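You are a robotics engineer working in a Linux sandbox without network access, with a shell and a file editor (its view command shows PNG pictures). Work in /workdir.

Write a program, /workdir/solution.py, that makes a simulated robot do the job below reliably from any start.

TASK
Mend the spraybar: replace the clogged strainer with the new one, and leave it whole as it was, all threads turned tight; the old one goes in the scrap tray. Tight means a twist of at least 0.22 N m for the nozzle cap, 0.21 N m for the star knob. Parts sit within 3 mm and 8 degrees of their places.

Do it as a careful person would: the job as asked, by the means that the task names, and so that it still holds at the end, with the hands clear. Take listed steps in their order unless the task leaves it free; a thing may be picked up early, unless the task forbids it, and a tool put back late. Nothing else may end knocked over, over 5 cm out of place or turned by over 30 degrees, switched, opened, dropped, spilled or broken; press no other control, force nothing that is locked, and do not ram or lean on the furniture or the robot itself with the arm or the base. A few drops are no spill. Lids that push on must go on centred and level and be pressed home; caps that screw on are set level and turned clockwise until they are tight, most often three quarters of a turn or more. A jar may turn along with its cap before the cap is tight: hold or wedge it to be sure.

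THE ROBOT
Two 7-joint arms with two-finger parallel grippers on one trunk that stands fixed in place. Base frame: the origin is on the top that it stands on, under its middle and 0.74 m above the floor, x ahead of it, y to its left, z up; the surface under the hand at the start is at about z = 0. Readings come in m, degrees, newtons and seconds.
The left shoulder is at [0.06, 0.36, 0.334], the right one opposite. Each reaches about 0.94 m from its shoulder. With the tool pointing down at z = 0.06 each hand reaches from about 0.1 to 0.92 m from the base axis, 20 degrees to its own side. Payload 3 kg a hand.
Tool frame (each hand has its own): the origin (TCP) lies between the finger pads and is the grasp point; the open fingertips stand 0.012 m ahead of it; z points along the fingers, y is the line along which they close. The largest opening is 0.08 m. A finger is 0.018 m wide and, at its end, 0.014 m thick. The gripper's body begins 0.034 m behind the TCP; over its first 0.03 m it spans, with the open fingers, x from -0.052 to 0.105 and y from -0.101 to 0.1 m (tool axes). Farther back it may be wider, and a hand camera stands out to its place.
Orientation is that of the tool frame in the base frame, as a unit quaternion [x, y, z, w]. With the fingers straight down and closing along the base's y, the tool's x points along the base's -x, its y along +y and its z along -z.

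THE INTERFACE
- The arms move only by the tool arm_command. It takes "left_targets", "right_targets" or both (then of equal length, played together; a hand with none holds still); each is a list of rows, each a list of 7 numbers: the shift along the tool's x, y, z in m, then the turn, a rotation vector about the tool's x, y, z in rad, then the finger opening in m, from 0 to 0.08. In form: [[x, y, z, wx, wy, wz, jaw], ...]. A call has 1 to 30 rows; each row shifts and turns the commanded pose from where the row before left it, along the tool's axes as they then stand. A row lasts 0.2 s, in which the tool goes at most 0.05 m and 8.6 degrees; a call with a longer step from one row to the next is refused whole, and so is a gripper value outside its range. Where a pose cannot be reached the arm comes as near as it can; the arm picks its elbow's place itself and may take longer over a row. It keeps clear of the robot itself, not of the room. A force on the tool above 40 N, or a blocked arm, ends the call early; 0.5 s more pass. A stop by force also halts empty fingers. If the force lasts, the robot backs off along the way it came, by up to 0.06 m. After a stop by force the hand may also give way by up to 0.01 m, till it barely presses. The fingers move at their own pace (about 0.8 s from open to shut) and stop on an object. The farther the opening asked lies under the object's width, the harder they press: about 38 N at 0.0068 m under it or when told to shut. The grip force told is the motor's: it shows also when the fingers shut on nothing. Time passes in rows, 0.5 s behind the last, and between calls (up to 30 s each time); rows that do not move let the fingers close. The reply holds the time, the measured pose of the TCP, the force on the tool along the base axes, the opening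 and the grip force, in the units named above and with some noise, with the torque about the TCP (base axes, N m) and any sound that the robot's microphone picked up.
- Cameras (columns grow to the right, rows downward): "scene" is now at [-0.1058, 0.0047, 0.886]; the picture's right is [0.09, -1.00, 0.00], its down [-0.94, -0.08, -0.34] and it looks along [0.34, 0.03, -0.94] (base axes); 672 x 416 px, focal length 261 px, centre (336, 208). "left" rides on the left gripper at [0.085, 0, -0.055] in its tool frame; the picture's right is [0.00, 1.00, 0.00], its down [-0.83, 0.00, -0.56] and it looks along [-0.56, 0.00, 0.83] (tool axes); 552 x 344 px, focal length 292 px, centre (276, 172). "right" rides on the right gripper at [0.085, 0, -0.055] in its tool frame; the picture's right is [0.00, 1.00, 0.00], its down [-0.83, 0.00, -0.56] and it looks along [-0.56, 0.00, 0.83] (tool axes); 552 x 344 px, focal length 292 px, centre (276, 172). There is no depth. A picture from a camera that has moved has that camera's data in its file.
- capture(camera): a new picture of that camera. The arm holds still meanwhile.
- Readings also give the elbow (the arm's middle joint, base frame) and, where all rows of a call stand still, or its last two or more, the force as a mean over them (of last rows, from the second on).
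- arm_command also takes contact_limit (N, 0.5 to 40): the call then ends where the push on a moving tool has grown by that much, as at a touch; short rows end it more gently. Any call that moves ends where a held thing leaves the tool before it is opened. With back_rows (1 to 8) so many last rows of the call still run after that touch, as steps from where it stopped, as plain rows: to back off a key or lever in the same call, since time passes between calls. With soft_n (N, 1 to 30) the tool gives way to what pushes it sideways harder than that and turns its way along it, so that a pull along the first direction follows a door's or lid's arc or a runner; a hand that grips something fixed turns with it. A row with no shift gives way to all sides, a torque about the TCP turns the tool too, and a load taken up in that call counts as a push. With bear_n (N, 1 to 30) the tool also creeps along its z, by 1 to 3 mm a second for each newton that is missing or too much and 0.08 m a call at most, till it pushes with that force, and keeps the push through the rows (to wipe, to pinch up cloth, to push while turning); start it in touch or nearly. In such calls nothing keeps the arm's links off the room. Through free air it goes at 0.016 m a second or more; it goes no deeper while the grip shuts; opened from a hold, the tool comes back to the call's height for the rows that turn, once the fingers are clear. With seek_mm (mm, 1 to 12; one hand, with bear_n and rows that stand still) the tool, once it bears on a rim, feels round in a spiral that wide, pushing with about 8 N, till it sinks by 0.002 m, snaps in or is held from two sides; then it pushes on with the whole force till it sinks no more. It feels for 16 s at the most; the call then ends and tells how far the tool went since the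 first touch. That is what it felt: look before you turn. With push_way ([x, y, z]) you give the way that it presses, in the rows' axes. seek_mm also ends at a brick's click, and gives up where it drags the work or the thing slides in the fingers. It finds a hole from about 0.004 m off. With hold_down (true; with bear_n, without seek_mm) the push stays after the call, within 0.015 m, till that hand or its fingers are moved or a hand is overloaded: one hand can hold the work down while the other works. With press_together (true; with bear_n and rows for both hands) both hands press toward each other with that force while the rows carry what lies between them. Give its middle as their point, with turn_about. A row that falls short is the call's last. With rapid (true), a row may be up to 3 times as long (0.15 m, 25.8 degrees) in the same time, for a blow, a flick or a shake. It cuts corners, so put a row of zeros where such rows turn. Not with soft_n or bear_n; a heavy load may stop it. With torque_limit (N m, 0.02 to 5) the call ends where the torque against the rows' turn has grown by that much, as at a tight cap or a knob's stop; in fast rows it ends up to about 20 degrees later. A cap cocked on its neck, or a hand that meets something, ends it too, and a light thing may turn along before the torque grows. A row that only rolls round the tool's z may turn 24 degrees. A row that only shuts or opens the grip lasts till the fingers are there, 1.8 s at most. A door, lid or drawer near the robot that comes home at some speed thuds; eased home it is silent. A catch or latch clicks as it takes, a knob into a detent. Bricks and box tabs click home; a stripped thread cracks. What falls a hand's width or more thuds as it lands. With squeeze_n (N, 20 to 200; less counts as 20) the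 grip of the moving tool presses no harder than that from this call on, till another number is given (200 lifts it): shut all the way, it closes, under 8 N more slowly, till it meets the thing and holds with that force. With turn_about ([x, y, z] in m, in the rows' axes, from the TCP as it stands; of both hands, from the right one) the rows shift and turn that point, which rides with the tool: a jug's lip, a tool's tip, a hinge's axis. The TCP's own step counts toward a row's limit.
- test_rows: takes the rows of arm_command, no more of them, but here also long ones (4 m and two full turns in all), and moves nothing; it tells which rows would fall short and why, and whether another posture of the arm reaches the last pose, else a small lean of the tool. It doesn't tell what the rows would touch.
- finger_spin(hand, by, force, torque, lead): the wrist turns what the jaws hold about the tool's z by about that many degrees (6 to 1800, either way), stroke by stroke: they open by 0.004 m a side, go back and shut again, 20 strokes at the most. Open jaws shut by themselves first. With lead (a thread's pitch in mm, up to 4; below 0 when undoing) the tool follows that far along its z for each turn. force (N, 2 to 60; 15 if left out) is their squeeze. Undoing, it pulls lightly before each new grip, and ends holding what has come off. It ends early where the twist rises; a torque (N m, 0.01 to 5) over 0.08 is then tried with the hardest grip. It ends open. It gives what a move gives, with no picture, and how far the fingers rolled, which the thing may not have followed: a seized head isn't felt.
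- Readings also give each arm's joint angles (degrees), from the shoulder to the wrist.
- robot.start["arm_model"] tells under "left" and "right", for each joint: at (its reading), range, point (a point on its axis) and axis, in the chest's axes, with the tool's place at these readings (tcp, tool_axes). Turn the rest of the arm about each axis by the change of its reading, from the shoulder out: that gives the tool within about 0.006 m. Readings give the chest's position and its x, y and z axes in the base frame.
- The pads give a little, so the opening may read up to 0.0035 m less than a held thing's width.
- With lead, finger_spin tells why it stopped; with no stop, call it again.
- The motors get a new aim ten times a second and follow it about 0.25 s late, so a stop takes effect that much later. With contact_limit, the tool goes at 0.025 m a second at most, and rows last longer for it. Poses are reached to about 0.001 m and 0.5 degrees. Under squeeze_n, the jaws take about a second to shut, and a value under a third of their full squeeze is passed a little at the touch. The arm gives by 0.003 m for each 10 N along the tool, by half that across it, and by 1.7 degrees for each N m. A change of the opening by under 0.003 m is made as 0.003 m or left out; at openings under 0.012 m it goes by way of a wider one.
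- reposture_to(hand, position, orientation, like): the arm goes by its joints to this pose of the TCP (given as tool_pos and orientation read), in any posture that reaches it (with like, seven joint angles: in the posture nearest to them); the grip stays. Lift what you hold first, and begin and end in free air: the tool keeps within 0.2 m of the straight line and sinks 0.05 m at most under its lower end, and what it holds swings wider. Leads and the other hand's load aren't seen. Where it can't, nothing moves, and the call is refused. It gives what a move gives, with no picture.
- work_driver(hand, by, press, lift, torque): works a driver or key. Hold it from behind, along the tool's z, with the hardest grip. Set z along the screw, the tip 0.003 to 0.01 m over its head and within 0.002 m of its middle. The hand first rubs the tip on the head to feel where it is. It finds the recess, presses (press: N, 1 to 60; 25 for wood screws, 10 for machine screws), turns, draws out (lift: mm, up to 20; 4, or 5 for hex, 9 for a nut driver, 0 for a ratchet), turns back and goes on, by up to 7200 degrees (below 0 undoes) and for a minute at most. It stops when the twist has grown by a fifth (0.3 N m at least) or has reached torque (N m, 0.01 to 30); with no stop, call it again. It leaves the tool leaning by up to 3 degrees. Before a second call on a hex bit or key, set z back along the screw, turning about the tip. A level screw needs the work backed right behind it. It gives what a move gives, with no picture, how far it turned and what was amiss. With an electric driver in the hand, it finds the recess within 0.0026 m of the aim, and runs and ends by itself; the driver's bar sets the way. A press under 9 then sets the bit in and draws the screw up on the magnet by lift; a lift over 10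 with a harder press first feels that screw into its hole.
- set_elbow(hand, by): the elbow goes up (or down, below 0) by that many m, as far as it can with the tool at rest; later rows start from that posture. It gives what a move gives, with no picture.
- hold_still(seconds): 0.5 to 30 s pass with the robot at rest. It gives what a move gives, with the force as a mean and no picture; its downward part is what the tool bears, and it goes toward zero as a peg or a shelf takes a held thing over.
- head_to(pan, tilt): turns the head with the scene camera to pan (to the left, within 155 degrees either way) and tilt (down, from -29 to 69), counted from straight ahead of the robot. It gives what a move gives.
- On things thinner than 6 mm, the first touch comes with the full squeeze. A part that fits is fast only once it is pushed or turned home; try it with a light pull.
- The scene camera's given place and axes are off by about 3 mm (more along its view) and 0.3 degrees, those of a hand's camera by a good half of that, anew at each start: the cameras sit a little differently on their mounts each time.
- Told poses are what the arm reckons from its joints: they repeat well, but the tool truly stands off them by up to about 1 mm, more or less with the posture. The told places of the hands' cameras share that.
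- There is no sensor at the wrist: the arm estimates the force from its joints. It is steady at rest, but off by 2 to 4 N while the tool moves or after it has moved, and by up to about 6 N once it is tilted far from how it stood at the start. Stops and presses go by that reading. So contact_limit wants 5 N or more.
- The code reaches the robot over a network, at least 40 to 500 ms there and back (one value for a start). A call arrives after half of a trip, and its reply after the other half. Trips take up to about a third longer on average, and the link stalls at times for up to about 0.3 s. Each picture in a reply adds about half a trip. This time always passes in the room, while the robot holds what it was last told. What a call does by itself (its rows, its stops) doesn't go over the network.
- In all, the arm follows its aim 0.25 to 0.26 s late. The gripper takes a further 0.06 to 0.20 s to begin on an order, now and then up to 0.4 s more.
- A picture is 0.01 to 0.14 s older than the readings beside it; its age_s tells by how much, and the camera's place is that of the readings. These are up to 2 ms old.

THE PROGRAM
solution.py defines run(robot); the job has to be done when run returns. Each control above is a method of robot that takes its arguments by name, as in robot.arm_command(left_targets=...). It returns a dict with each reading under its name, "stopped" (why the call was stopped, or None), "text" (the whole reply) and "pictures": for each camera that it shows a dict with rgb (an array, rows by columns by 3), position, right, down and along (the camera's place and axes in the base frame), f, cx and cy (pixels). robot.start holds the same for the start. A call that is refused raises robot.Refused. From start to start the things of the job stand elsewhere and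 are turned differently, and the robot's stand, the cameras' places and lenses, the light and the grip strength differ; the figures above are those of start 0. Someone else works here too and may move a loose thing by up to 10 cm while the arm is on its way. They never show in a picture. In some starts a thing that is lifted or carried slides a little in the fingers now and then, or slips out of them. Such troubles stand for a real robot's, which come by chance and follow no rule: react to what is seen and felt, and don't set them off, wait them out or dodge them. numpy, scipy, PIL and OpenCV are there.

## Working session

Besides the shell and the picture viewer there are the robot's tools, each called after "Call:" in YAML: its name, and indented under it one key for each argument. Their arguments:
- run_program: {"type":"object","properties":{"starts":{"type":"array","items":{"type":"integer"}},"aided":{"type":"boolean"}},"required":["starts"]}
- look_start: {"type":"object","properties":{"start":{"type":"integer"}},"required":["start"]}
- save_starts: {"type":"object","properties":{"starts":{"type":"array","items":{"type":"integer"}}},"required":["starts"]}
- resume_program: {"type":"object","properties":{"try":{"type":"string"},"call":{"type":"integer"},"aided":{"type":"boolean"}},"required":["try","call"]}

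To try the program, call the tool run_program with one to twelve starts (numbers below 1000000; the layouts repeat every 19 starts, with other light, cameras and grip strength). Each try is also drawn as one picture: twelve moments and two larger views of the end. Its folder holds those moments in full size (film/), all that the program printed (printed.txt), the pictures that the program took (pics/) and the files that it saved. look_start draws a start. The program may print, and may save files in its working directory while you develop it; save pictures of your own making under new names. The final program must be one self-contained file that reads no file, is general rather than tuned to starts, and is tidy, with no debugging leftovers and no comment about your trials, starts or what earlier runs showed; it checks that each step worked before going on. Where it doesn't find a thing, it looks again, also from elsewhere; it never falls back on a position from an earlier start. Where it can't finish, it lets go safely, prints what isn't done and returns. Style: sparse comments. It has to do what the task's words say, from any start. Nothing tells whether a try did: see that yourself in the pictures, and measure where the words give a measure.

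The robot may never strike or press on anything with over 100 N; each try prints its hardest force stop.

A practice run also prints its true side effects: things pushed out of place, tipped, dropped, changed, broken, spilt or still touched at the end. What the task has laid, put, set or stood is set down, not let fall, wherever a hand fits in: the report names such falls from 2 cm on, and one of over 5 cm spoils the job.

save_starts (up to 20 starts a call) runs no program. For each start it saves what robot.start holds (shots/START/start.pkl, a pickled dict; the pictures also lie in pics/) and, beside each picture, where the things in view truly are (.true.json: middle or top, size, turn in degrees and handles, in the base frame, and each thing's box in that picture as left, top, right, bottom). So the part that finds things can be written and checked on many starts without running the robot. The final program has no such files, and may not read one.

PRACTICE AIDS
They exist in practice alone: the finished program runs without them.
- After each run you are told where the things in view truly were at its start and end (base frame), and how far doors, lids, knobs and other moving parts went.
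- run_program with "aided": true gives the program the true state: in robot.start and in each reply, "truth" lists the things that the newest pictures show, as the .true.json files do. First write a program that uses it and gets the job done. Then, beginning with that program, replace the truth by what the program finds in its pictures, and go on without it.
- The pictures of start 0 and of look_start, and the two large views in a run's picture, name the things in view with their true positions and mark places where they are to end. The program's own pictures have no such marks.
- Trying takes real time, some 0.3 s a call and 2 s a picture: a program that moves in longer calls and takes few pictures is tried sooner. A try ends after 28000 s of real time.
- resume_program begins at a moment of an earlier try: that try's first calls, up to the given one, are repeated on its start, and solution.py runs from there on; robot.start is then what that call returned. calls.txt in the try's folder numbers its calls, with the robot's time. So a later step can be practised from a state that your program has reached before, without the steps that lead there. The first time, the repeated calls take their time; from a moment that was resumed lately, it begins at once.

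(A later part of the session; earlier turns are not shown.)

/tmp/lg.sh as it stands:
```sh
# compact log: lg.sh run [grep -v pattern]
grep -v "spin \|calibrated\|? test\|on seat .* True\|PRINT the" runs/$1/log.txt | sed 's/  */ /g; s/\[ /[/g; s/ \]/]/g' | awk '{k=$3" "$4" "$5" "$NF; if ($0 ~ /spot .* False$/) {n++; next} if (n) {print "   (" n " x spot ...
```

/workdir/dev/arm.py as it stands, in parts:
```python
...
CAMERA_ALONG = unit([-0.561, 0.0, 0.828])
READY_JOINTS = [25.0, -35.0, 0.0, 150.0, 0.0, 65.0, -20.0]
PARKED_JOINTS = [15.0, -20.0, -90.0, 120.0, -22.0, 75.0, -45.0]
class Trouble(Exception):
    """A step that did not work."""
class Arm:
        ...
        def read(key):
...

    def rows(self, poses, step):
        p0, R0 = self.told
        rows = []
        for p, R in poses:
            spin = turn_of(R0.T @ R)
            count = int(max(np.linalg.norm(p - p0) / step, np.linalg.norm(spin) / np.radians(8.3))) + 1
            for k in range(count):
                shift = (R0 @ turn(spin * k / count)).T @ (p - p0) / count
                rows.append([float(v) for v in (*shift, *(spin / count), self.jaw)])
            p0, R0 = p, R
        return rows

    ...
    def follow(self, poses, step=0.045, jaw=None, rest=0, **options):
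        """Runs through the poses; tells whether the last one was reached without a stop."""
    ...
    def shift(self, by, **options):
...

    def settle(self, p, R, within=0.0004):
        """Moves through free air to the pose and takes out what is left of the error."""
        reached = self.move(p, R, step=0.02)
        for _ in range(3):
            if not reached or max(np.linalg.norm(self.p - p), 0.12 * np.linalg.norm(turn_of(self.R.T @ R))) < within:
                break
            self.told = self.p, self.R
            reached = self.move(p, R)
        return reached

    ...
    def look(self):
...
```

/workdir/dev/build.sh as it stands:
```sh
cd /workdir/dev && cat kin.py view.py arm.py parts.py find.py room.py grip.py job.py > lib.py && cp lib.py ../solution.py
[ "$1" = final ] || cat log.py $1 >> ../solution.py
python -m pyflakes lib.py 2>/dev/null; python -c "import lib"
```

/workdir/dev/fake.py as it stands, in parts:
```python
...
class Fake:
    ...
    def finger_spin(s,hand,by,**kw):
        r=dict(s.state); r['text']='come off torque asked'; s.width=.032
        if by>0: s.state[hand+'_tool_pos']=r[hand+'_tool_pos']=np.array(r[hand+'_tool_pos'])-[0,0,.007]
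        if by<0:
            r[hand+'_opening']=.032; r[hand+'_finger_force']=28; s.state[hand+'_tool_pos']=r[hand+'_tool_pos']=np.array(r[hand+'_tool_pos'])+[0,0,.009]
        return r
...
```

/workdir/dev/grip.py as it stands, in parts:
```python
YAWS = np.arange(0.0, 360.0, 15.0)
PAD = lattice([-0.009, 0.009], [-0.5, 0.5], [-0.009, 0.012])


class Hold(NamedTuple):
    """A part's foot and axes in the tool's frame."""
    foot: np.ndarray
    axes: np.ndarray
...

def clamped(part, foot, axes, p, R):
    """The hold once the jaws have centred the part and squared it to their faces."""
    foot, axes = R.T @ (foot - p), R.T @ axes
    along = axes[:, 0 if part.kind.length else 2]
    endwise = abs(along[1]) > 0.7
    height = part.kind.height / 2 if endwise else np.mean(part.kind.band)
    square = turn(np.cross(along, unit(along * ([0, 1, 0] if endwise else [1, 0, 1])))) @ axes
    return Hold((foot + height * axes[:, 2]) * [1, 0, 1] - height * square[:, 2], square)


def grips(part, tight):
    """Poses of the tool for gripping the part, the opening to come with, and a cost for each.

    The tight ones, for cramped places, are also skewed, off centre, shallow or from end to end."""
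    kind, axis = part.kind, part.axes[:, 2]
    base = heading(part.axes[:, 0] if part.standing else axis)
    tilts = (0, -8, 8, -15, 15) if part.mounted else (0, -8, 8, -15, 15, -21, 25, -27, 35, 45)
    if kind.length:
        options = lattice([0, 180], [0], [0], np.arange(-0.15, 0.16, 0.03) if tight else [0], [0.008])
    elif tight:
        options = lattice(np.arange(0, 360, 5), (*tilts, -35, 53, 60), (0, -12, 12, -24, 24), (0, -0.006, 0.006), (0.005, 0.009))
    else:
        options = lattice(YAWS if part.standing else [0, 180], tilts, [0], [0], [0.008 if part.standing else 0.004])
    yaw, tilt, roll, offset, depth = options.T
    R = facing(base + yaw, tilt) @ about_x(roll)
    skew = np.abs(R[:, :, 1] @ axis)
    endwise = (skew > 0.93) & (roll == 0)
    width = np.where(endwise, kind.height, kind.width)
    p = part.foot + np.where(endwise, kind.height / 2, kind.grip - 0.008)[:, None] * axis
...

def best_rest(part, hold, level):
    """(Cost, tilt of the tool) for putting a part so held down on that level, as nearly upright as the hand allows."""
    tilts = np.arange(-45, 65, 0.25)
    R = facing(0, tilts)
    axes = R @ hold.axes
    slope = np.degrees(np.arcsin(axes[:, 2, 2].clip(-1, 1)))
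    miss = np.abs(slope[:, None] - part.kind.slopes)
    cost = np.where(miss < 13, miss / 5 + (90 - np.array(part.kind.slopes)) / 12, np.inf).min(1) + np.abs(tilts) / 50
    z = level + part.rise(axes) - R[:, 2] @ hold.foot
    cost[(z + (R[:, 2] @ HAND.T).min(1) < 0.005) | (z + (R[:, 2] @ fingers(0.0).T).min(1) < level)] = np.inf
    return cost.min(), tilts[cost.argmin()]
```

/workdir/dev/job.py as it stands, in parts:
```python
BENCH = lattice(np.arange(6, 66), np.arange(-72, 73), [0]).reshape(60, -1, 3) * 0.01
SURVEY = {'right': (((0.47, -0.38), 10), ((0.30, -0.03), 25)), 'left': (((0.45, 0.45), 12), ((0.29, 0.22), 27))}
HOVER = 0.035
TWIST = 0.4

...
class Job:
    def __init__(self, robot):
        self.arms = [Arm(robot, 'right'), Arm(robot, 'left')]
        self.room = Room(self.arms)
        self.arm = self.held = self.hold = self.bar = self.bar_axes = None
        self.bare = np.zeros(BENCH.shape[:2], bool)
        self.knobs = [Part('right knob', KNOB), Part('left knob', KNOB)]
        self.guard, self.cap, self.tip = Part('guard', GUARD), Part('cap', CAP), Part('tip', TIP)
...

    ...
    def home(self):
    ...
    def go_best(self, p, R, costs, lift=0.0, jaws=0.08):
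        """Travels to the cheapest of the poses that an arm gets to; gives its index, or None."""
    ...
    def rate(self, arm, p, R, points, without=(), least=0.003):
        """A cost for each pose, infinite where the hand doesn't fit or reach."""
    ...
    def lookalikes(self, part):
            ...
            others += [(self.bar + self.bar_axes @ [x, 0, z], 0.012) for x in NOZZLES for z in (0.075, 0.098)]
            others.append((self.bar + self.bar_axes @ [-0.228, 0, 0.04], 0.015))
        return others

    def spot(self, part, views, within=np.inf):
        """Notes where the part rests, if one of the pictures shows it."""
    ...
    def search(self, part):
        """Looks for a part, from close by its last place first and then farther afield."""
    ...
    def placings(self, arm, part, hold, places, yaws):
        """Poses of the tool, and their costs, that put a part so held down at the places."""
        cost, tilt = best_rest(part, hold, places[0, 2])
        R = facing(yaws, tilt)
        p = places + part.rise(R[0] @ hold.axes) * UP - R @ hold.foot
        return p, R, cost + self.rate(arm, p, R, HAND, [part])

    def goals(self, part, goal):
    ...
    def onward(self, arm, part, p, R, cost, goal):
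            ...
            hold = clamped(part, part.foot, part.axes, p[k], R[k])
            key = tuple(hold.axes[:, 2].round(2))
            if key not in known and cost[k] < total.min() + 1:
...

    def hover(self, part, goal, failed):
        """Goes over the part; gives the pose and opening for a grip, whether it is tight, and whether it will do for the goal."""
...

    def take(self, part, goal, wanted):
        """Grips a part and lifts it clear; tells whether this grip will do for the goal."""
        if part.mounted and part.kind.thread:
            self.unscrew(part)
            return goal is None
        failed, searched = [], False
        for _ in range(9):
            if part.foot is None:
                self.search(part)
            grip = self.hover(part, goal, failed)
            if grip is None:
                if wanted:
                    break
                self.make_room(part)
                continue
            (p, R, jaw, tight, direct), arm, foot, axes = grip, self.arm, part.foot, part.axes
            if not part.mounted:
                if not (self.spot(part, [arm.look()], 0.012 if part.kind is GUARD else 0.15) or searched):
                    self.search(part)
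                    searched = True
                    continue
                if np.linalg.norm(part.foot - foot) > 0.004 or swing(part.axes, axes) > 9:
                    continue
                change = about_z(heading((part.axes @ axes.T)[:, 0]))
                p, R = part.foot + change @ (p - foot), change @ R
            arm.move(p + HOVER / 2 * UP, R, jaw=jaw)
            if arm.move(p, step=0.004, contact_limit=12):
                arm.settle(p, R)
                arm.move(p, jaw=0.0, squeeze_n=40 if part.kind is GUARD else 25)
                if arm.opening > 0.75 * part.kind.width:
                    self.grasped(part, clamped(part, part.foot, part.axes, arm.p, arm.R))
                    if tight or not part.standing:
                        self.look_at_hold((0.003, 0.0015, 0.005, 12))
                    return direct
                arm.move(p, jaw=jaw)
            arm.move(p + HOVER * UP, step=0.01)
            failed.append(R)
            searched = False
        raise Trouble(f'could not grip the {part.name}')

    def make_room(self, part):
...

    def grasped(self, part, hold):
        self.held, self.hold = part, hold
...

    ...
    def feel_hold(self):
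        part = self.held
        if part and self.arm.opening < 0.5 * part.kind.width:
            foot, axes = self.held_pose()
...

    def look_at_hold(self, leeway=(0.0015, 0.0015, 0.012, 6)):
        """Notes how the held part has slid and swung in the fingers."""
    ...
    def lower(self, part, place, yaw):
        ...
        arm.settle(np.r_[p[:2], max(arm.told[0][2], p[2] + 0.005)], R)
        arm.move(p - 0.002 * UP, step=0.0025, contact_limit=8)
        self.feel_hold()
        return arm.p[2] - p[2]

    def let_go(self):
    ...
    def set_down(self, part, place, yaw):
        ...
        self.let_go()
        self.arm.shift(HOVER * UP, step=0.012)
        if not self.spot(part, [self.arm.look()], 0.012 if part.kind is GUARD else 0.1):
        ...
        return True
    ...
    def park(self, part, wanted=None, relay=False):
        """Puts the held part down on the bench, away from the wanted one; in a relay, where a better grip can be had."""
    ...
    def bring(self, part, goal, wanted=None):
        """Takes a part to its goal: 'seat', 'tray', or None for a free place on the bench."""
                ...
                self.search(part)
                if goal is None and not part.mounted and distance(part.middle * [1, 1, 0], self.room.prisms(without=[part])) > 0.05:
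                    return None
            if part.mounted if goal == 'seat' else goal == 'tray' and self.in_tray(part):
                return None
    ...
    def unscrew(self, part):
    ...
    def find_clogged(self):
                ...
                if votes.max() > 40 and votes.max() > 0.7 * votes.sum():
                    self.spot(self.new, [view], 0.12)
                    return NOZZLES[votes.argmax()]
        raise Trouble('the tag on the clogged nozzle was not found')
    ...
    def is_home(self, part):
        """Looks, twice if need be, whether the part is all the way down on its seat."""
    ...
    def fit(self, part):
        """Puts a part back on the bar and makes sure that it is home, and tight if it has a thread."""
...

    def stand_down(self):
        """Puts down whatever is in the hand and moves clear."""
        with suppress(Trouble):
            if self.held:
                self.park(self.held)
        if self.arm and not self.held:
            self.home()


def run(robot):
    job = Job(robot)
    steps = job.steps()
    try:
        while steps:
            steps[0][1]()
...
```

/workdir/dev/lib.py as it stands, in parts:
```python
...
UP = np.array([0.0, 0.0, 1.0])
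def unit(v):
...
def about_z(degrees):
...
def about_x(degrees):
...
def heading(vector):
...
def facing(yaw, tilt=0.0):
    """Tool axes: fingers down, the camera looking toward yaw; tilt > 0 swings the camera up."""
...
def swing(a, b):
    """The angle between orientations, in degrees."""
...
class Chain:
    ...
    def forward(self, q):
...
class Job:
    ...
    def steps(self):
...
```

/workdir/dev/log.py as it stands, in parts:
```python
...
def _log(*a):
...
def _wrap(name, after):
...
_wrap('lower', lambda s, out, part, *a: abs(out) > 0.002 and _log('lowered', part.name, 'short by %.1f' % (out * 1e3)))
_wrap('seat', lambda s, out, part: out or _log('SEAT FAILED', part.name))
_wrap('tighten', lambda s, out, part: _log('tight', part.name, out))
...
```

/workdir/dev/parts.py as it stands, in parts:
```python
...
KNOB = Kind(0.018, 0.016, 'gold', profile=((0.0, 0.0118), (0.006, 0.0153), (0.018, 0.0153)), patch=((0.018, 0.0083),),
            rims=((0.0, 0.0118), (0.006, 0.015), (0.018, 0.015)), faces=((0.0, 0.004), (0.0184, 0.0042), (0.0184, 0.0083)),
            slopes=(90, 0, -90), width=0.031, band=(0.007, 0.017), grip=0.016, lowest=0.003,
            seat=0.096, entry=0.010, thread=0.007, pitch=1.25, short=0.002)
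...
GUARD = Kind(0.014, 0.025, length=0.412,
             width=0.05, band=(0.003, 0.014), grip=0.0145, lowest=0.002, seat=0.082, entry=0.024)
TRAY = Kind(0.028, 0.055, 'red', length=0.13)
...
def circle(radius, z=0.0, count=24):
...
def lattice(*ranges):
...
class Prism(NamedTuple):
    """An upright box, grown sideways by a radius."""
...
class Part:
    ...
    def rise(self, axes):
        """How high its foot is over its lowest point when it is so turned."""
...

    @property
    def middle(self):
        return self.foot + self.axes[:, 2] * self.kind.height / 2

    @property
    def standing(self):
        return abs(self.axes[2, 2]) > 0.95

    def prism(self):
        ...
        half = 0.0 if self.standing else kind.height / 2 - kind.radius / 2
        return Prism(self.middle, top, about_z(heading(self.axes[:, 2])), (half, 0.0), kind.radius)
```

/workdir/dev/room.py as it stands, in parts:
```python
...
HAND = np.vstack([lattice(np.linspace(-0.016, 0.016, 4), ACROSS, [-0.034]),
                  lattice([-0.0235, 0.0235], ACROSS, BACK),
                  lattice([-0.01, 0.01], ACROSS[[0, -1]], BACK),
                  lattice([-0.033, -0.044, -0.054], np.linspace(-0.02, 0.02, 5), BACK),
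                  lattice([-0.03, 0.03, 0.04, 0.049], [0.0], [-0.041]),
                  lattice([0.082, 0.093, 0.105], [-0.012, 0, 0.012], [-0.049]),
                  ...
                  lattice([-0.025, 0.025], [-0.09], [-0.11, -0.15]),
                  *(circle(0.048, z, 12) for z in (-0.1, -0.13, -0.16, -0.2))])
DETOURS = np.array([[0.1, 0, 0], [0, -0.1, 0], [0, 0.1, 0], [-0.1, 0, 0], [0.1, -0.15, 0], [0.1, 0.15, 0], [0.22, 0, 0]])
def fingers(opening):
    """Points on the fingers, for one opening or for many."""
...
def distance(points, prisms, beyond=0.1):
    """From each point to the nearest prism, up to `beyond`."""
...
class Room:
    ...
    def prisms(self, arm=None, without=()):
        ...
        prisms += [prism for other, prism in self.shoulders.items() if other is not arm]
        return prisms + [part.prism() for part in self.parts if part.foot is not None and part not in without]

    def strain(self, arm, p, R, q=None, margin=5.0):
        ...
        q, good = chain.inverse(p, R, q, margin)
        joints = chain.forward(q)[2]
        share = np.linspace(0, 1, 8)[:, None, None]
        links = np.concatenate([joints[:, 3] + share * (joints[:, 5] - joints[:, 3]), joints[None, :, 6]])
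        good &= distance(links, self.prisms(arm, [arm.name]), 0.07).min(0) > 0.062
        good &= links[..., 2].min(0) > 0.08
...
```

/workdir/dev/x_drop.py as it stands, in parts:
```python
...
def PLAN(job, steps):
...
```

View /tmp/m.png

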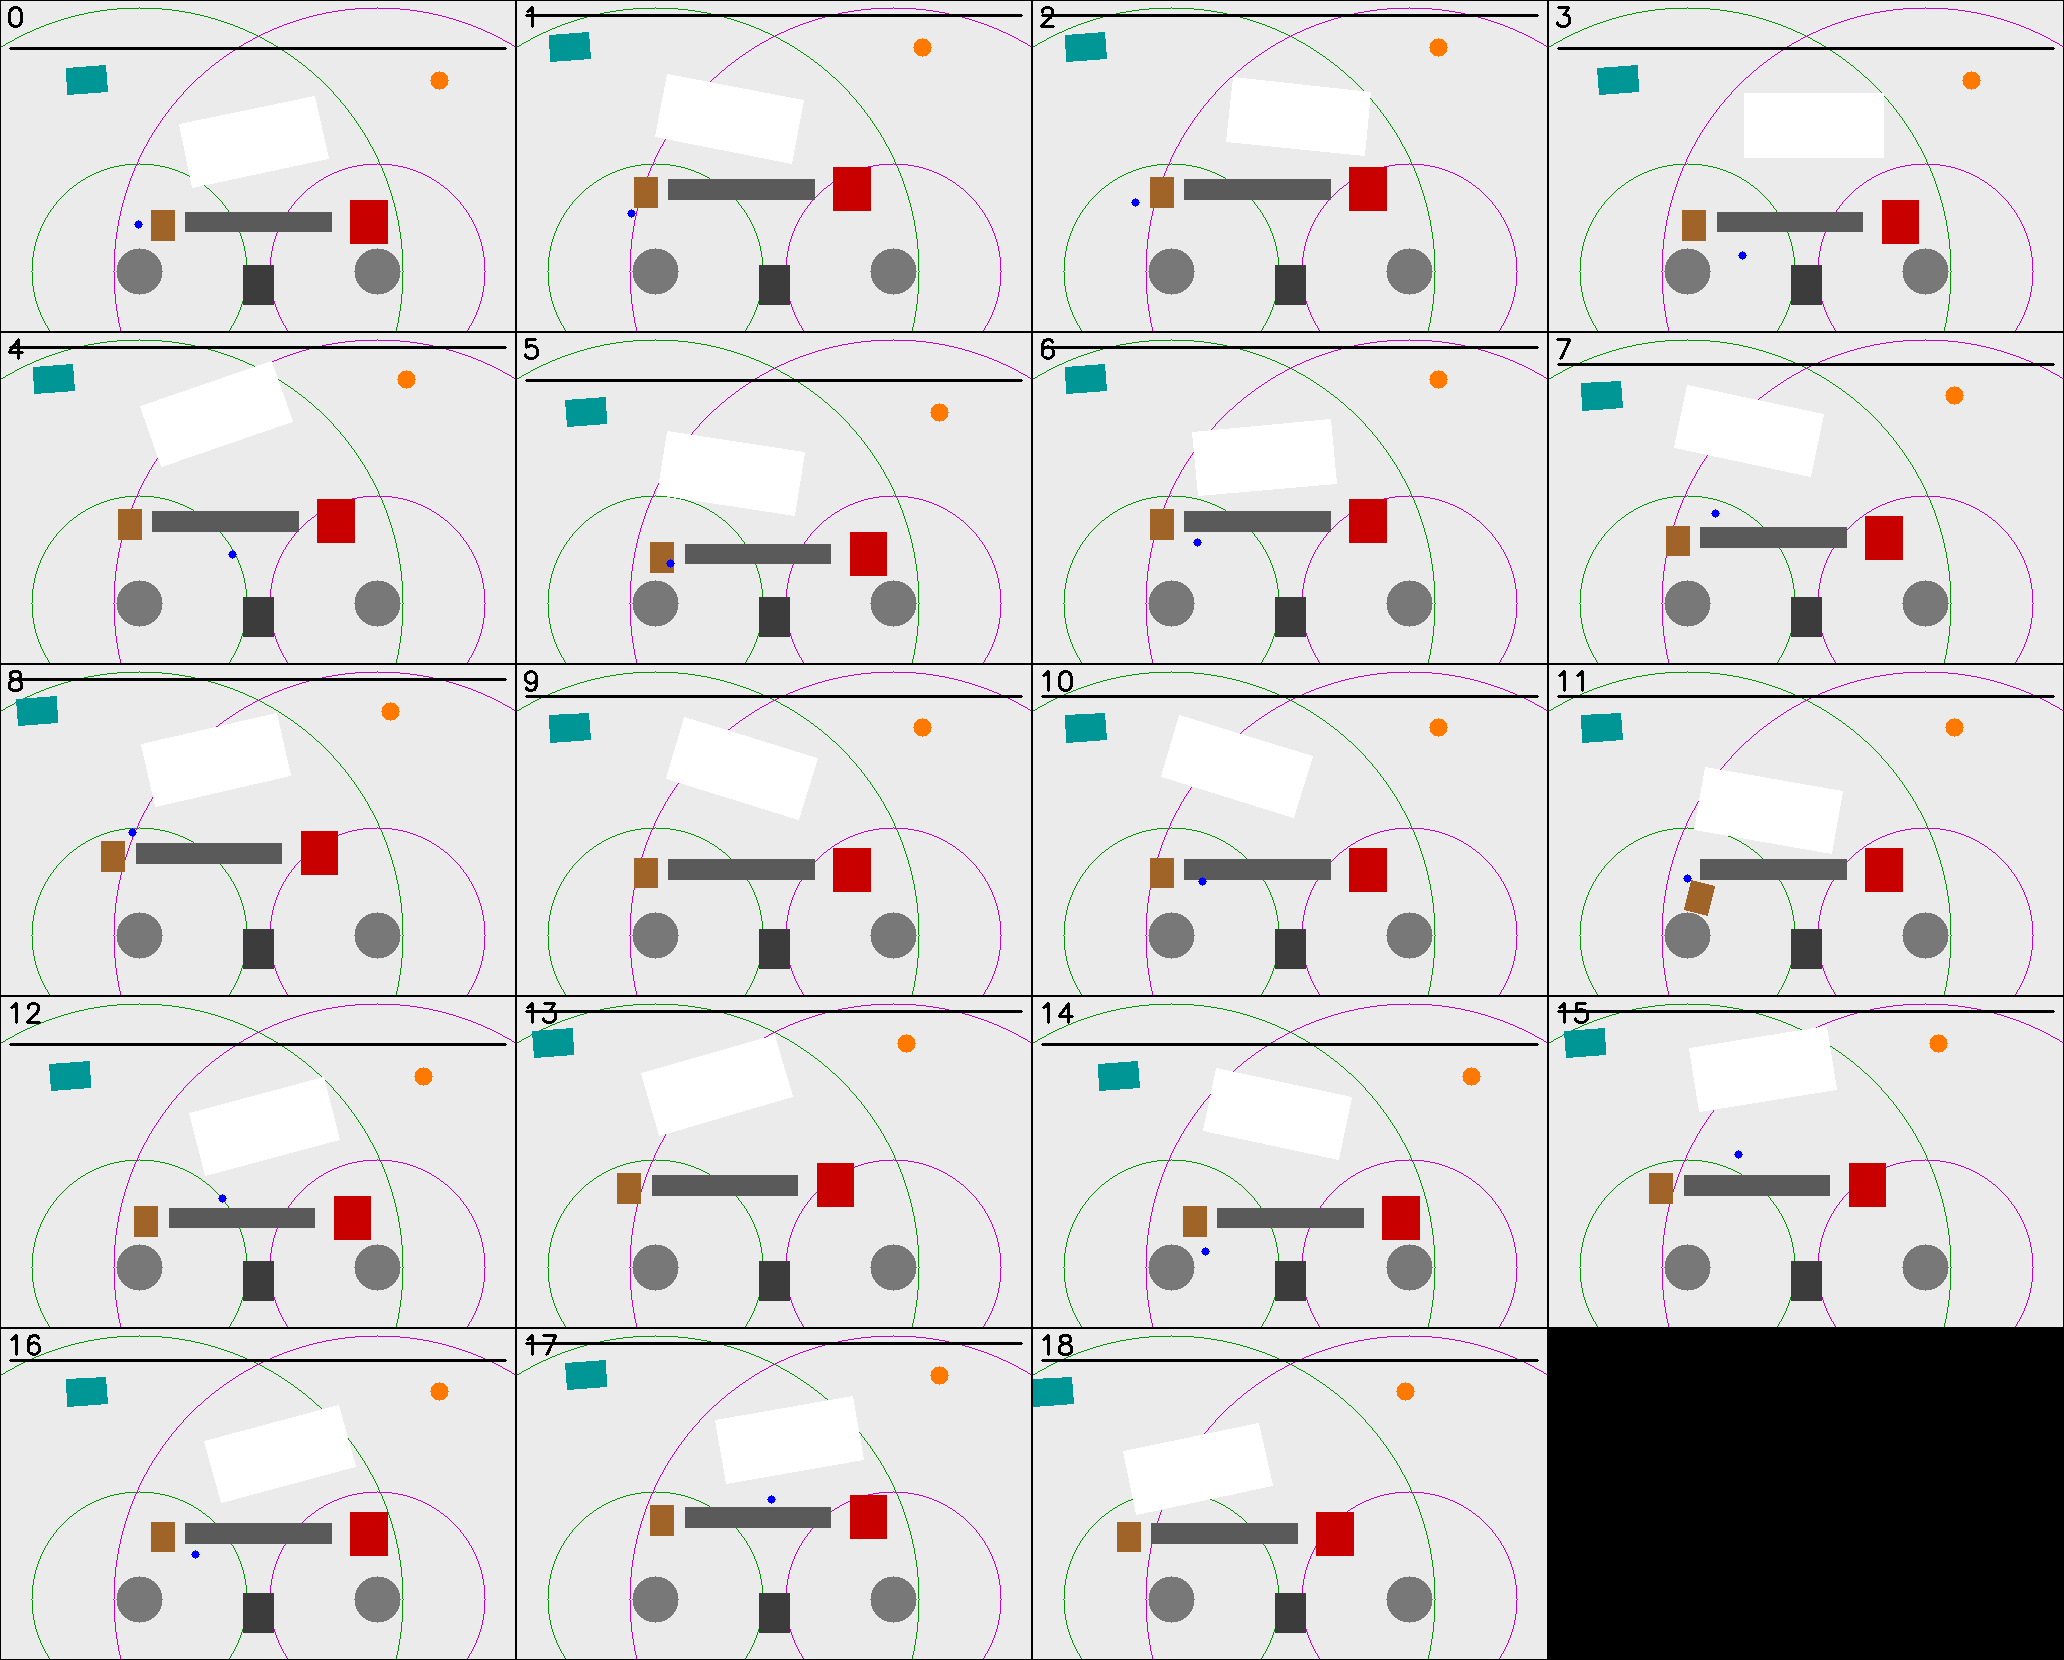

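```bash
cd /workdir && for r in runs/026_* runs/024_*; do n=$(grep -c "slipped out" $r/log.txt); [ $n -gt 0 ] && { echo "== $r"; grep -a -B3 -A9 "slipped out" $r/log.txt | grep -v "spin " | sed 's/  */ /g' | cut -c1-150; }; done
```

```text
== runs/026_start101
[125 543] == STEP 3 take off the guard
[127 549] hover guard ('r [0.311 0.1 0.131] yaw 90 tilt -0 roll 0', 'jaw 0.062', '', '')
[146 573] ! go park ['stopped in row 7 (right hand): the held thing left the tool; the commanded pose is now the']
[146 575] PRINT the guard slipped out
[150 579] spot guard True [ 0.486 -0.417 0. ] err [-0.1 -1. 0. ] lean 0/0
[150 579] == STEP 4 take off the cap
[153 588] spot new strainer True [0.245 0.282 0. ] err [-0.4 0. 0. ] lean 0/0
[178 683] hold cap r [0.2 0.08 0.04] yaw -4 tilt -0 roll -0 op 0.0329 dz 2.2 err [-1. -0.3 0.8] lean 0/1
[186 693] spot cap True [0.2 0.08 0. ] err [-0. -0.5 0. ] lean 0/0
[186 693] == STEP 5 take out the tip
[188 696] hover tip ('r [0.311 0.144 0.134] yaw -30 tilt 0 roll 0', 'jaw 0.025', '', '')
[207 713] hold tip r [0.219 0.001 0.036] yaw -0 tilt -0 roll -0 op 0.0122 dz 2.0 err [-0.8 0.4 1.1] lean 0/0
== runs/026_start109
[338 907] hover guard ('r [ 0.421 -0.52 0.047] yaw 90 tilt -0 roll 0', 'jaw 0.062', '', '')
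[339 907] spot guard True [ 0.42 -0.52 0. ] err [-0.3 0.4 0. ] lean 0/0
[349 917] ! go go_best ['stopped in row 6 (right hand): the held thing left the tool; the commanded pose is now the']
[349 919] PRINT the guard slipped out
[353 922] spot guard True [ 0.43 -0.469 0. ] err [-0.2 0.7 0. ] lean 0/0
[353 922] spot tray True [ 0.207 -0.334 0. ] err [ 2.9 -0.9 0. ] lean 0/0
[355 925] hover guard ('r [ 0.43 -0.469 0.049] yaw 98 tilt 0 roll 0', 'jaw 0.062', '', '')
[356 925] spot guard True [ 0.43 -0.469 0. ] err [-0.3 0.6 0. ] lean 0/0
[367 941] hold guard r [0.21 0. 0.136] yaw 90 tilt -0 roll -0 op 0.0496 dz 3.6 err [ 0.6 0. -0.5] lean 0/0
[374 950] on seat guard True dz 0.0 err [ 0.2 0.5 -0. ] lean 0/0
[374 950] == STEP 11 fit the left knob
[376 954] hover left knob ('r [0.342 0.2 0.049] yaw 150 tilt 0 roll 0', 'jaw 0.043', '', '')
[377 954] spot left knob True [0.34 0.201 0. ] err [0.4 0.3 0. ] lean 0/0
== runs/026_start111
[222 706] == STEP 6 put the clogged strainer in the tray
[229 727] hover clogged strainer ('l [0.258 0.044 0.123] yaw 120 tilt -0 roll -0', 'jaw 0.033', '', '')
[237 735] ! move shift ['stopped in row 5 (left hand): the held thing left the tool; the commanded pose is now the ']
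[237 736] PRINT the clogged strainer slipped out
[241 739] on seat clogged strainer True dz 0.4 err [ 1.5 0.5 -0.4] lean 0/0
[243 742] hover clogged strainer ('l [0.258 0.045 0.123] yaw 120 tilt -0 roll 0', 'jaw 0.033', '', '')
[254 755] spot tray True [ 0.259 -0.336 0. ] err [ 1.4 0.6 -0. ] lean 0/0
[256 757] hold clogged strainer l [ 0.257 -0.338 0.061] yaw 150 tilt 0 roll -0 op 0.0201 dz 1.0 err [1.4 0. 0.2] lean 0/2
[264 764] spot clogged strainer True [ 0.254 -0.335 0. ] err [ 3.6 -2.6 4. ] lean 0/0
[264 764] == STEP 7 fit the new strainer
[271 784] hover new strainer ('r [0.197 0.19 0.073] yaw 0 tilt -8 roll -0', 'jaw 0.033', '', '')
[272 784] spot new strainer True [0.197 0.191 0. ] err [1.2 0.5 0. ] lean 0/0
[283 796] hold new strainer r [0.258 0.044 0.127] yaw 0 tilt -9 roll -0 op 0.0204 dz 0.2 err [1.1 0. 0.6] lean 0/1
== runs/024_start4
[199 660] == STEP 6 put the clogged strainer in the tray
[201 664] hover clogged strainer ('r [0.314 0.145 0.122] yaw 60 tilt 8 roll 0', 'jaw 0.033', '', '')
[211 674] ! go go_best ['stopped in row 5 (right hand): the held thing left the tool; the commanded pose is now the']
[211 676] PRINT the clogged strainer slipped out
[215 679] spot clogged strainer False
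[218 681] spot clogged strainer False
[221 683] spot clogged strainer False
[224 687] spot clogged strainer True [0.47 0.138 0.007] err [-1. -1.4 -0.2] lean 82/81
[231 704] hover clogged strainer ('l [0.505 0.143 0.05 ] yaw 8 tilt -8 roll -0', 'jaw 0.033', '', '')
[232 704] spot clogged strainer True [0.47 0.136 0.007] err [-0.3 0.4 -0.2] lean 82/81
[241 714] hold clogged strainer l [0.504 0.142 0.029] yaw 10 tilt -8 roll -0 op 0.0199 dz -33.9 err [-1.3 0.4 1.4] lean 82/82
[245 723] spot tray True [ 0.31 -0.236 0. ] err [-0.3 0.8 0. ] lean 0/0
[247 725] hold clogged strainer l [ 0.289 -0.209 0.036] yaw 120 tilt -8 roll -0 op 0.0199 dz -34.3 err [ 1.2 -1.7 0.4] lean 82/82
--
[284 785] hover tip ('r [0.221 0.201 0.056] yaw 14 tilt 0 roll -0', 'jaw 0.025', '', '')
[285 785] spot tip True [0.22 0.2 0. ] err [-1.5 0.6 0. ] lean 0/0
[293 793] ! move shift ['stopped in row 2 (right hand): the held thing left the tool; the commanded pose is now the']
[293 795] PRINT the tip slipped out
[297 799] spot tip True [0.22 0.201 0. ] err [-1.7 -0.4 0. ] lean 0/0
[297 799] spot block True [0.304 0.395 0. ] err [-4.2 -5.5 0. ] lean 0/0
[299 804] hover tip ('r [0.22 0.201 0.056] yaw 15 tilt 0 roll 0', 'jaw 0.025', '', '')
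[300 804] spot tip True [0.22 0.2 0. ] err [-1.6 0.7 0. ] lean 0/0
[311 815] hold tip r [0.314 0.145 0.117] yaw -0 tilt 0 roll 0 op 0.0123 dz -0.9 err [-0.6 0.2 -0.8] lean 0/0
[319 824] on seat tip True dz 1.2 err [-0.9 0.3 -1.2] lean 0/0
[319 824] == STEP 9 fit the cap
[321 831] hover cap ('r [0.419 0.14 0.059] yaw 150 tilt -0 roll 0', 'jaw 0.046', '', '')
[322 831] spot cap True [0.419 0.139 0. ] err [0.1 1.5 0. ] lean 0/0
```

```bash
cd /workdir && export OMP_NUM_THREADS=1 && cat > /tmp/ed.py <<'E'
def sub(p,old,new,count=1):
    p='/workdir/dev/'+p; s=open(p).read()
    assert s.count(old)>=1,(p,old)
    assert count!=1 or s.count(old)==1,(p,old,s.count(old))
    open(p,'w').write(s.replace(old,new))
def between(p,a,b,new):
    p='/workdir/dev/'+p; s=open(p).read()
    i=s.index(a); j=s.index(b,i) if b else len(s)
    open(p,'w').write(s[:i]+new+s[j:])
E
python - <<'E'
exec(open('/tmp/ed.py').read())
# hand model
sub('room.py',"*(circle(0.048, z, 12) for z in (-0.1, -0.13, -0.16, -0.2))])","*(circle(0.048, z, 12) for z in np.linspace(-0.1, -0.292, 7))])")
sub('room.py','''        joints = chain.forward(q)[2]
        share = np.linspace(0, 1, 8)[:, None, None]
        links = np.concatenate([joints[:, 3] + share * (joints[:, 5] - joints[:, 3]), joints[None, :, 6]])
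''','''        joints, axes = chain.forward(q)[2:]
        links = np.concatenate([np.linspace(joints[:, 3], joints[:, 5], 8), joints[None, :, 6],
                                [joints[:, 5] + side * axes[:, 5] for side in (-0.015, 0.015)]])
''')
sub('room.py',"return prisms + [part.prism() for part in self.parts if part.foot is not None and part not in without]",
 "return prisms + [prism for part in self.parts if part.foot is not None and part not in without for prism in part.solids()]")
between('parts.py',"        return Prism(self.middle, top, about_z(heading(self.axes[:, 2]))",None,
'''        return Prism(self.middle, top, about_z(heading(self.axes[:, 2])), (half, 0.0), kind.radius)

    def solids(self):
        whole = self.prism()
        if self.kind is not TRAY:
            return [whole]
        return [whole._replace(middle=whole.middle + side * (whole.half[k] - 0.004) * whole.axes[:, k],
                               half=(whole.half[0], 0.004) if k else (0.004, whole.half[1])) for k in (0, 1) for side in (-1, 1)]
''')
sub('parts.py',"grip=0.0145, lowest=0.002, seat=0.082","grip=0.016, lowest=0.002, seat=0.082")
# holds
between('grip.py',"def clamped(","def grips(",'''def clamped(part, foot, axes, p, R):
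    """The hold once the jaws have centred the part between them."""
    foot, axes = R.T @ (foot - p), R.T @ axes
    height = part.kind.height / 2 if abs(axes[1, 2]) > 0.7 else np.mean(part.kind.band)
    return Hold(foot - (foot + height * axes[:, 2]) * [0, 1, 0], axes)


''')
between('grip.py',"def best_rest(",None,'''def best_rest(part, hold, level):
    """(Cost, tool axes at no yaw, height of the TCP) for putting a part so held down, as nearly upright as the hand allows."""
    axes = LEANING @ hold.axes
    slope = np.degrees(np.arcsin(axes[:, 2, 2].clip(-1, 1)))
    miss = np.abs(slope[:, None] - part.kind.slopes)
    cost = np.where(miss < 13, miss / 5 + (90 - np.array(part.kind.slopes)) / 12, np.inf).min(1) + np.abs(LEANS) @ [1 / 50, 1 / 12]
    z = level + part.rise(axes) - LEANING[:, 2] @ hold.foot
    gap = np.maximum(0, np.maximum(level + TIPS_BELOW, 0.005 + HAND_BELOW) - z)
    cost = np.where(gap < 0.006, cost + 700 * gap, np.inf)
    k = cost.argmin()
    return cost[k], LEANING[k], z[k] + gap[k]
''')
sub('grip.py',"PAD = lattice([-0.009, 0.009], [-0.5, 0.5], [-0.009, 0.012])\n",'''PAD = lattice([-0.009, 0.009], [-0.5, 0.5], [-0.009, 0.012])
ROLLS = (0, -12, 12, -24, 24)
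LEANS = lattice(np.arange(-45, 65, 0.25), ROLLS)
LEANING = facing(0, LEANS[:, 0]) @ about_x(LEANS[:, 1])
TIPS_BELOW, HAND_BELOW = (-(LEANING[:, 2] @ points.T).min(1) for points in (fingers(0.02), HAND))
''')
sub('grip.py',"(0, -12, 12, -24, 24), (0, -0.006","ROLLS, (0, -0.006")
sub('job.py','''        cost, tilt = best_rest(part, hold, places[0, 2])
        R = facing(yaws, tilt)
        p = places + part.rise(R[0] @ hold.axes) * UP - R @ hold.foot
        return p, R, cost + self.rate(arm, p, R, HAND, [part])
''','''        cost, lean, z = best_rest(part, hold, places[0, 2])
        R = about_z(yaws) @ lean
        p = (places - R @ hold.foot) * [1, 1, 0] + z * UP
        if part.kind is GUARD and places[0, 2] > 0:
            cost = cost + 4.0 * (R @ hold.axes[:, 0] @ self.bar_axes[:, 0] < 0)
        return p, R, cost + self.rate(arm, p, R, HAND, [part])
''')
sub('job.py',"key = tuple(hold.axes[:, 2].round(2))","key = tuple(hold.axes[:, 0 if part.kind is GUARD else 2].round(2))")
sub('arm.py','''    def rows(self, poses, step):''','''    @property
    def back(self):
        """Upward along the faces of the jaws."""
        across = self.told[1][:, 1]
        return unit(UP - across[2] * across)

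    def rows(self, poses, step):''')
between('job.py',"    def take(self, part, goal, wanted):","    def grasped(",'''    def take(self, part, goal, wanted):
        """Grips a part and lifts it clear; tells whether this grip will do for the goal."""
        if part.mounted and part.kind.thread:
            self.unscrew(part)
            return goal is None
        failed, searched = [], False
        for _ in range(14):
            if part.foot is None:
                self.search(part)
            grip = self.hover(part, goal, failed)
            if grip is None:
                self.make_room(part, wanted)
                continue
            (p, R, jaw, tight, direct), arm, foot, axes = grip, self.arm, part.foot, part.axes
            seen = part.mounted or self.spot(part, [arm.look()], 0.012 if part.kind is GUARD else 0.15)
            if not (seen or searched):
                self.search(part)
                searched = True
            elif np.linalg.norm(part.foot - foot) < 0.004 and swing(part.axes, axes) < 9:
                change = about_z(heading((part.axes @ axes.T)[:, 0]))
                if self.grip(part, part.foot + change @ (p - foot), change @ R, jaw):
                    if tight or not part.standing:
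                        self.look_at_hold((0.003, 0.0015, 0.005, 12))
                    return direct
                failed.append(R)
                searched = False
                if not seen and len(failed) > 1:
                    self.decoys.append(part.middle)
                if part.mounted or not seen:
                    self.search(part)
        raise Trouble(f'could not grip the {part.name}')

    def grip(self, part, p, R, jaw):
        """Goes down and shuts the fingers; tells whether they hold the part."""
        arm = self.arm
        arm.move(p + HOVER / 2 * arm.back, R, jaw=jaw)
        if arm.move(p, step=0.004, contact_limit=12):
            arm.settle(p, R)
            arm.move(p, jaw=0.0, squeeze_n=40 if part.kind is GUARD else 25)
            if arm.opening > 0.75 * min(part.kind.width, part.kind.height if part.kind is KNOB else 1):
                self.grasped(part, clamped(part, part.foot, part.axes, arm.p, arm.R))
                return True
            arm.move(p, jaw=jaw)
        arm.withdraw()
        return False

    def make_room(self, part, wanted):
        """Moves a part that has been put down close by out of the way, or else the part itself."""
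        others = [other for other in (*self.knobs, self.guard, self.cap, self.tip, self.new)
                  if other is not part and other.foot is not None and not other.mounted]
        gaps = [distance(part.middle * [1, 1, 0], [other.prism()]) for other in others]
        if not wanted and min(gaps, default=1) < 0.05:
            self.bring(others[np.argmin(gaps)], None, wanted=part)
        elif part.mounted or not self.drag(part):
            raise Trouble(f'no hand fits at the {part.name}')

    def drag(self, part):
        """Draws a part into the open with the shut fingertips on its top; tells whether a hand got there."""
        moves = circle(0.05, 0.0, 16)
        gaps = distance(np.linspace(part.middle, part.middle + moves, 11)[1:], self.room.prisms(without=[part]))
        merit = gaps[-1] + 5 * gaps.min(0).clip(0, part.kind.radius + 0.002)
        yaw, tilt, x, y = lattice(YAWS, (0, -12, 12, -24, 24, 40), (-0.005, 0, 0.005), (-0.012, -0.006, 0, 0.006, 0.012)).T
        R, points = facing(yaw, tilt), np.vstack([HAND, fingers(0.0)])
        touch = np.c_[x - 0.009 * np.sign(tilt), y, np.full(len(x), 0.012), ]
        p = np.r_[part.middle[:2], part.prism().top] - (R @ touch[..., None])[..., 0] * [1, 1, 0]
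        p[:, 2] -= (R[:, 2] @ fingers(0.0).T).min(1)
        for move in moves[np.argsort(-merit)[:4]]:
            costs = {arm: 100 * np.hypot(x, y) + np.abs(tilt) / 30 + sum(
                self.rate(arm, p + share * move, R, points, [part], 0.002) for share in (0, 0.5, 1)) / 2 for arm in self.arms}
            k = self.go_best(p, R, costs, 0.015, 0.0)
            if k is not None:
                arm = self.arm
                arm.move(p[k] - 0.004 * UP, step=0.002, contact_limit=8)
                arm.follow([(arm.p - 0.0015 * UP + share * move, R[k]) for share in (0, 1)], step=0.005, contact_limit=20)
                part.foot = part.foot + (arm.p - p[k]) * [1, 1, 0]
                arm.withdraw()
                self.search(part)
                return True
        return False

''')
sub('arm.py','''    def settle(self''','''    def withdraw(self):
        return self.follow([(self.told[0] + HOVER / 2 * (self.back + k * UP), self.told[1]) for k in (0, 1)], step=0.012)

    def settle(self''')
sub('arm.py',"READY_JOINTS =","HOVER = 0.035\nREADY_JOINTS =")
sub('job.py',"HOVER = 0.035\n","")
sub('job.py',"self.arm.shift(HOVER * UP, step=0.012)","self.arm.withdraw()",2)
sub('job.py',"        self.bare = np.zeros(BENCH.shape[:2], bool)\n","        self.bare, self.decoys = np.zeros(BENCH.shape[:2], bool), []\n")
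sub('job.py','''            others.append((self.bar + self.bar_axes @ [-0.228, 0, 0.04], 0.015))
        return others''','''            others.append((self.bar + self.bar_axes @ [-0.228, 0, 0.04], 0.015))
        return others + [(place, 0.012) for place in self.decoys]''')
sub('job.py','''        arm.move(p - 0.002 * UP, step=0.0025, contact_limit=8)
''','''        if arm.move(p + 0.004 * UP, step=0.0025, contact_limit=8):
            arm.move(p - 0.002 * UP, step=0.0012, contact_limit=8)
''')
sub('job.py','''        for _ in range(9):
            try:''','''        for _ in range(14):
            try:''')
sub('job.py','''                if goal is None and not part.mounted and distance(part.middle * [1, 1, 0], self.room.prisms(without=[part])) > 0.05:
                    return None
''','''                if goal is None and part.foot[2] < part.rise(part.axes) + 0.002:
                    return None
                if part is self.cap and goal and not part.mounted and not self.is_home(self.tip):
                    self.fit(self.tip)
''')
sub('job.py','''                    self.spot(self.new, [view], 0.12)
''','''                    if self.new.foot is None:
                        self.spot(self.new, [view])
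''')
between('job.py',"    def stand_down(self):","def run(",'''    def stand_down(self):
        """Puts down whatever is in the hand and moves clear."""
        with suppress(Trouble):
            if self.held:
                self.park(self.held)
        if self.held:
            self.arm.move(self.arm.p * [1, 1, 0], step=0.004, contact_limit=8)
            self.let_go()
            self.arm.withdraw()
        if self.arm:
            self.home()


''')
sub('job.py',"if part and self.arm.opening < 0.5 * part.kind.width:","if part and self.arm.opening < 0.5 * min(part.kind.width, part.kind.height):")
sub('job.py',"arm.opening > 0.75 * min(part.kind.width, part.kind.height if part.kind is KNOB else 1)","arm.opening > 0.75 * (part.kind.width if part.standing else min(part.kind.width, part.kind.height))")
sub('job.py',", ]\n        p = np.r_[part.middle","]\n        p = np.r_[part.middle")
sub('log.py',"_wrap('seat',","_wrap('drag', lambda s, out, part: _log('DRAG', part.name, out))\n_wrap('seat',")
sub('fake.py',"r=dict(s.state); r['text']='come off torque asked'","r=dict(s.state); r['fingers rolled']=1080; r['text']='come off torque asked'")
E
sh dev/build.sh; cd dev; time python fake.py 1 5 10 11 0 3
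```

```text
layout 5
   take new strainer r [0.19  0.309 0.037] y127 t-15 r23 q[ 65  52  10  85  23  54 -66]
   put  new strainer r [0.313 0.355 0.035] y13 t-15 r23 q[73 54 -3 93 -1  5 63]
   take new strainer r [0.32  0.36  0.036] y112 t-0 r-0 q[ 70  63   0  63   0  54 -41]
   put  new strainer r [0.21  0.095 0.084] y-180 t0 r-0 q[  72   16    0  141    0   23 -108]
   rows 942 cpu 15 top {'right': 0.14, 'left ': 0.14, 'guard': 0.27, 'cap': 0.14, 'tip': 0.12, 'clogg': 0.16, 'new s': 0.14}
layout 10
   take new strainer r [0.216 0.264 0.034] y-170 t8 r-0 q[  81   41   -5  107   -9   29 -105]
   put  new strainer r [0.373 0.219 0.032] y-170 t8 r-0 q[  66   43   -4  104   -7   28 -120]
   take new strainer r [0.38  0.22  0.035] y-150 t0 r-0 q[  61   44    0   99    0   36 -149]
   put  new strainer r [0.26  0.145 0.084] y-180 t0 r-0 q[  68   23    0  128    0   28 -112]
   rows 881 cpu 11 top {'right': 0.14, 'left ': 0.14, 'guard': 0.14, 'cap': 0.14, 'tip': 0.12, 'clogg': 0.16, 'new s': 0.13}
layout 11
   take new strainer l [0.253 0.362 0.017] y20 t45 r0 q[ -8  19   1 160  12  47   1]
   put  new strainer l [0.304 0.403 0.035] y-114 t-34 r-20 q[ -20   16    2  155   19   49 -144]
   take new strainer r [0.3   0.4   0.036] y18 t-0 r-0 q[72 76  0 40  0 65 54]
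   put  new strainer r [0.26  0.145 0.085] y0 t-0 r-0 q[ 68  23   0 128   0  28  68]
   rows 1046 cpu 16 top {'right': 0.14, 'left ': 0.14, 'guard': 0.3, 'cap': 0.14, 'tip': 0.12, 'clogg': 0.16, 'new s': 0.16}
layout 0
   take new strainer r [0.206 0.363 0.037] y180 t-27 r0 q[  67   64   10   64   19   63 -118]
   put  new strainer r [0.214 0.045 0.084] y180 t-27 r0 q[  53   16   10  140   32   42 -145]
   rows 966 cpu 11 top {'right': 0.14, 'left ': 0.17, 'guard': 0.21, 'cap': 0.14, 'tip': 0.12, 'clogg': 0.16, 'new s': 0.16}
layout 3
   take new strainer r [0.11  0.194 0.037] y150 t-15 r0 q[ 70  32  14 127  22  18 -90]
   put  new strainer r [0.212 0.095 0.084] y-180 t-15 r0 q[  61   18    8  136   21   33 -130]
   rows 879 cpu 8 top {'right': 0.14, 'left ': 0.14, 'guard': 0.25, 'cap': 0.14, 'tip': 0.12, 'clogg': 0.16, 'new s': 0.13}
real	1m1.714s
user	1m0.547s
sys	0m0.383s
```

```bash
cd /workdir && cat > /tmp/res.sh <<'E'
# res.sh RUN STEP NSTEPS [extra python]
echo "RESUME=('$1',$2); PLAN=lambda job, steps: steps[:$3]
$4" > /workdir/dev/x_res.py; sh /workdir/dev/build.sh x_res.py; grep -a "== STEP $2 " /workdir/runs/$1/log.txt
E
sh /tmp/res.sh 026_start105 7 1
```

```text
[247  756] == STEP 7 fit the new strainer
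```

Call:
resume_program:
  try: "026_start105"
  call: 247
  aided: true

```text
start 105: the program ran to its end; ended at 822 s after 31 calls; force stops 0; side effects: none; picture: runs/027_start105/film.png
truly, at the start (base frame, m): brass tip middle [0.26, 0.235, 0.09], turned -90.0 degrees; new strainer middle [0.223, 0.265, 0.017], turned 150.0 degrees; brass tip middle [0.26, 0.145, 0.09], turned -90.0 degrees; brass tip middle [0.26, 0.055, 0.09], turned -90.0 degrees; brass tip middle [0.26, -0.035, 0.09], turned -90.0 degrees; nozzle guard middle [0.26, 0.1, 0.089], turned -90.0 degrees; nozzle cap middle [0.26, 0.235, 0.075], turned -90.0 degrees; nozzle cap middle [0.26, 0.145, 0.075], turned -90.0 degrees; nozzle cap middle [0.26, 0.055, 0.075], turned -90.0 degrees; nozzle cap middle [0.26, -0.035, 0.075], turned -90.0 degrees; star knob middle [0.26, 0.288, 0.105], turned -90.0 degrees; star knob middle [0.26, -0.088, 0.105], turned -90.0 degrees; scrap tray top [0.26, -0.235, 0.004], turned -90.0 degrees; leaflet middle [0.573, 0.161, 0.133], turned -107.0 degrees; thread tape box middle [0.69, 0.62, 0.045], turned -86.0 degrees; strainer block middle [0.25, 0.39, 0.015], turned -90.0 degrees
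truly, at the end (base frame, m): brass tip middle [0.26, 0.235, 0.09], turned -90.0 degrees; new strainer middle [0.203, 0.216, 0.009], turned 159.0 degrees; brass tip middle [0.159, 0.04, 0.012], turned -150.0 degrees; brass tip middle [0.26, 0.055, 0.09], turned -90.0 degrees; brass tip middle [0.26, -0.035, 0.09], turned -90.0 degrees; nozzle guard middle [0.44, -0.461, 0.007], turned -90.0 degrees; nozzle cap middle [0.26, 0.235, 0.075], turned -90.0 degrees; nozzle cap middle [0.159, 0.16, 0.015], turned -90.0 degrees; nozzle cap middle [0.26, 0.055, 0.075], turned -90.0 degrees; nozzle cap middle [0.26, -0.035, 0.075], turned -90.0 degrees; star knob middle [0.38, 0.34, 0.009], turned 2.0 degrees; star knob middle [0.14, -0.08, 0.009], turned -69.0 degrees; clogged strainer middle [0.258, -0.234, 0.021], turned -145.0 degrees; scrap tray top [0.26, -0.235, 0.004], turned -90.0 degrees; scrap tray middle [0.26, -0.235, 0.014], turned -90.0 degrees
Stopped: no room for the new strainer. Not done: fit the new strainer
```

```bash
cd /workdir && sh /tmp/lg.sh 027_start105 200; ls runs/027_start105/*.pkl; python /tmp/m.py /tmp/o.png 2 1 runs/027_start105/s*.pkl
```

```text
[247 756] == STEP 7 fit the new strainer
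[247 756] hover new strainer None
[255 783] ! move drag ['stopped in row 10 (right hand): the force on the tool changed by as much as was asked; the']
[260 792] spot new strainer True [0.206 0.235 0.007] err [1.5 -2.4 -0.2] lean 82/81
[260 792] spot block True [0.25 0.393 0.] err [-0.5 -2.5 0.] lean 0/0
[260 792] DRAG new strainer True
[262 799] hover new strainer ('r [0.196 0.204 0.056] yaw 77 tilt -8 roll -12', 'jaw 0.028', 'TIGHT', 'relay')
[263 799] spot new strainer True [0.208 0.234 0.007] err [-0.1 -1.8 -0.2] lean 82/81
[272 809] hold new strainer r [0.198 0.205 0.034] yaw 77 tilt -8 roll -12 op 0.0203 dz -19.9 err [-0.3 -1.4 -0.5] lean 82/82
[272 809] PRINT Stopped: no room for the new strainer. Not done: fit the new strainer
[273 809] ! move stand_down ['stopped in row 6 (right hand): the force on the tool changed by as much as was asked; the ']
[278 822] cpu 9 s
runs/027_start105/s260_view_of.pkl
runs/027_start105/s263_take.pkl
runs/027_start105/s272_look_at_hold.pkl
```

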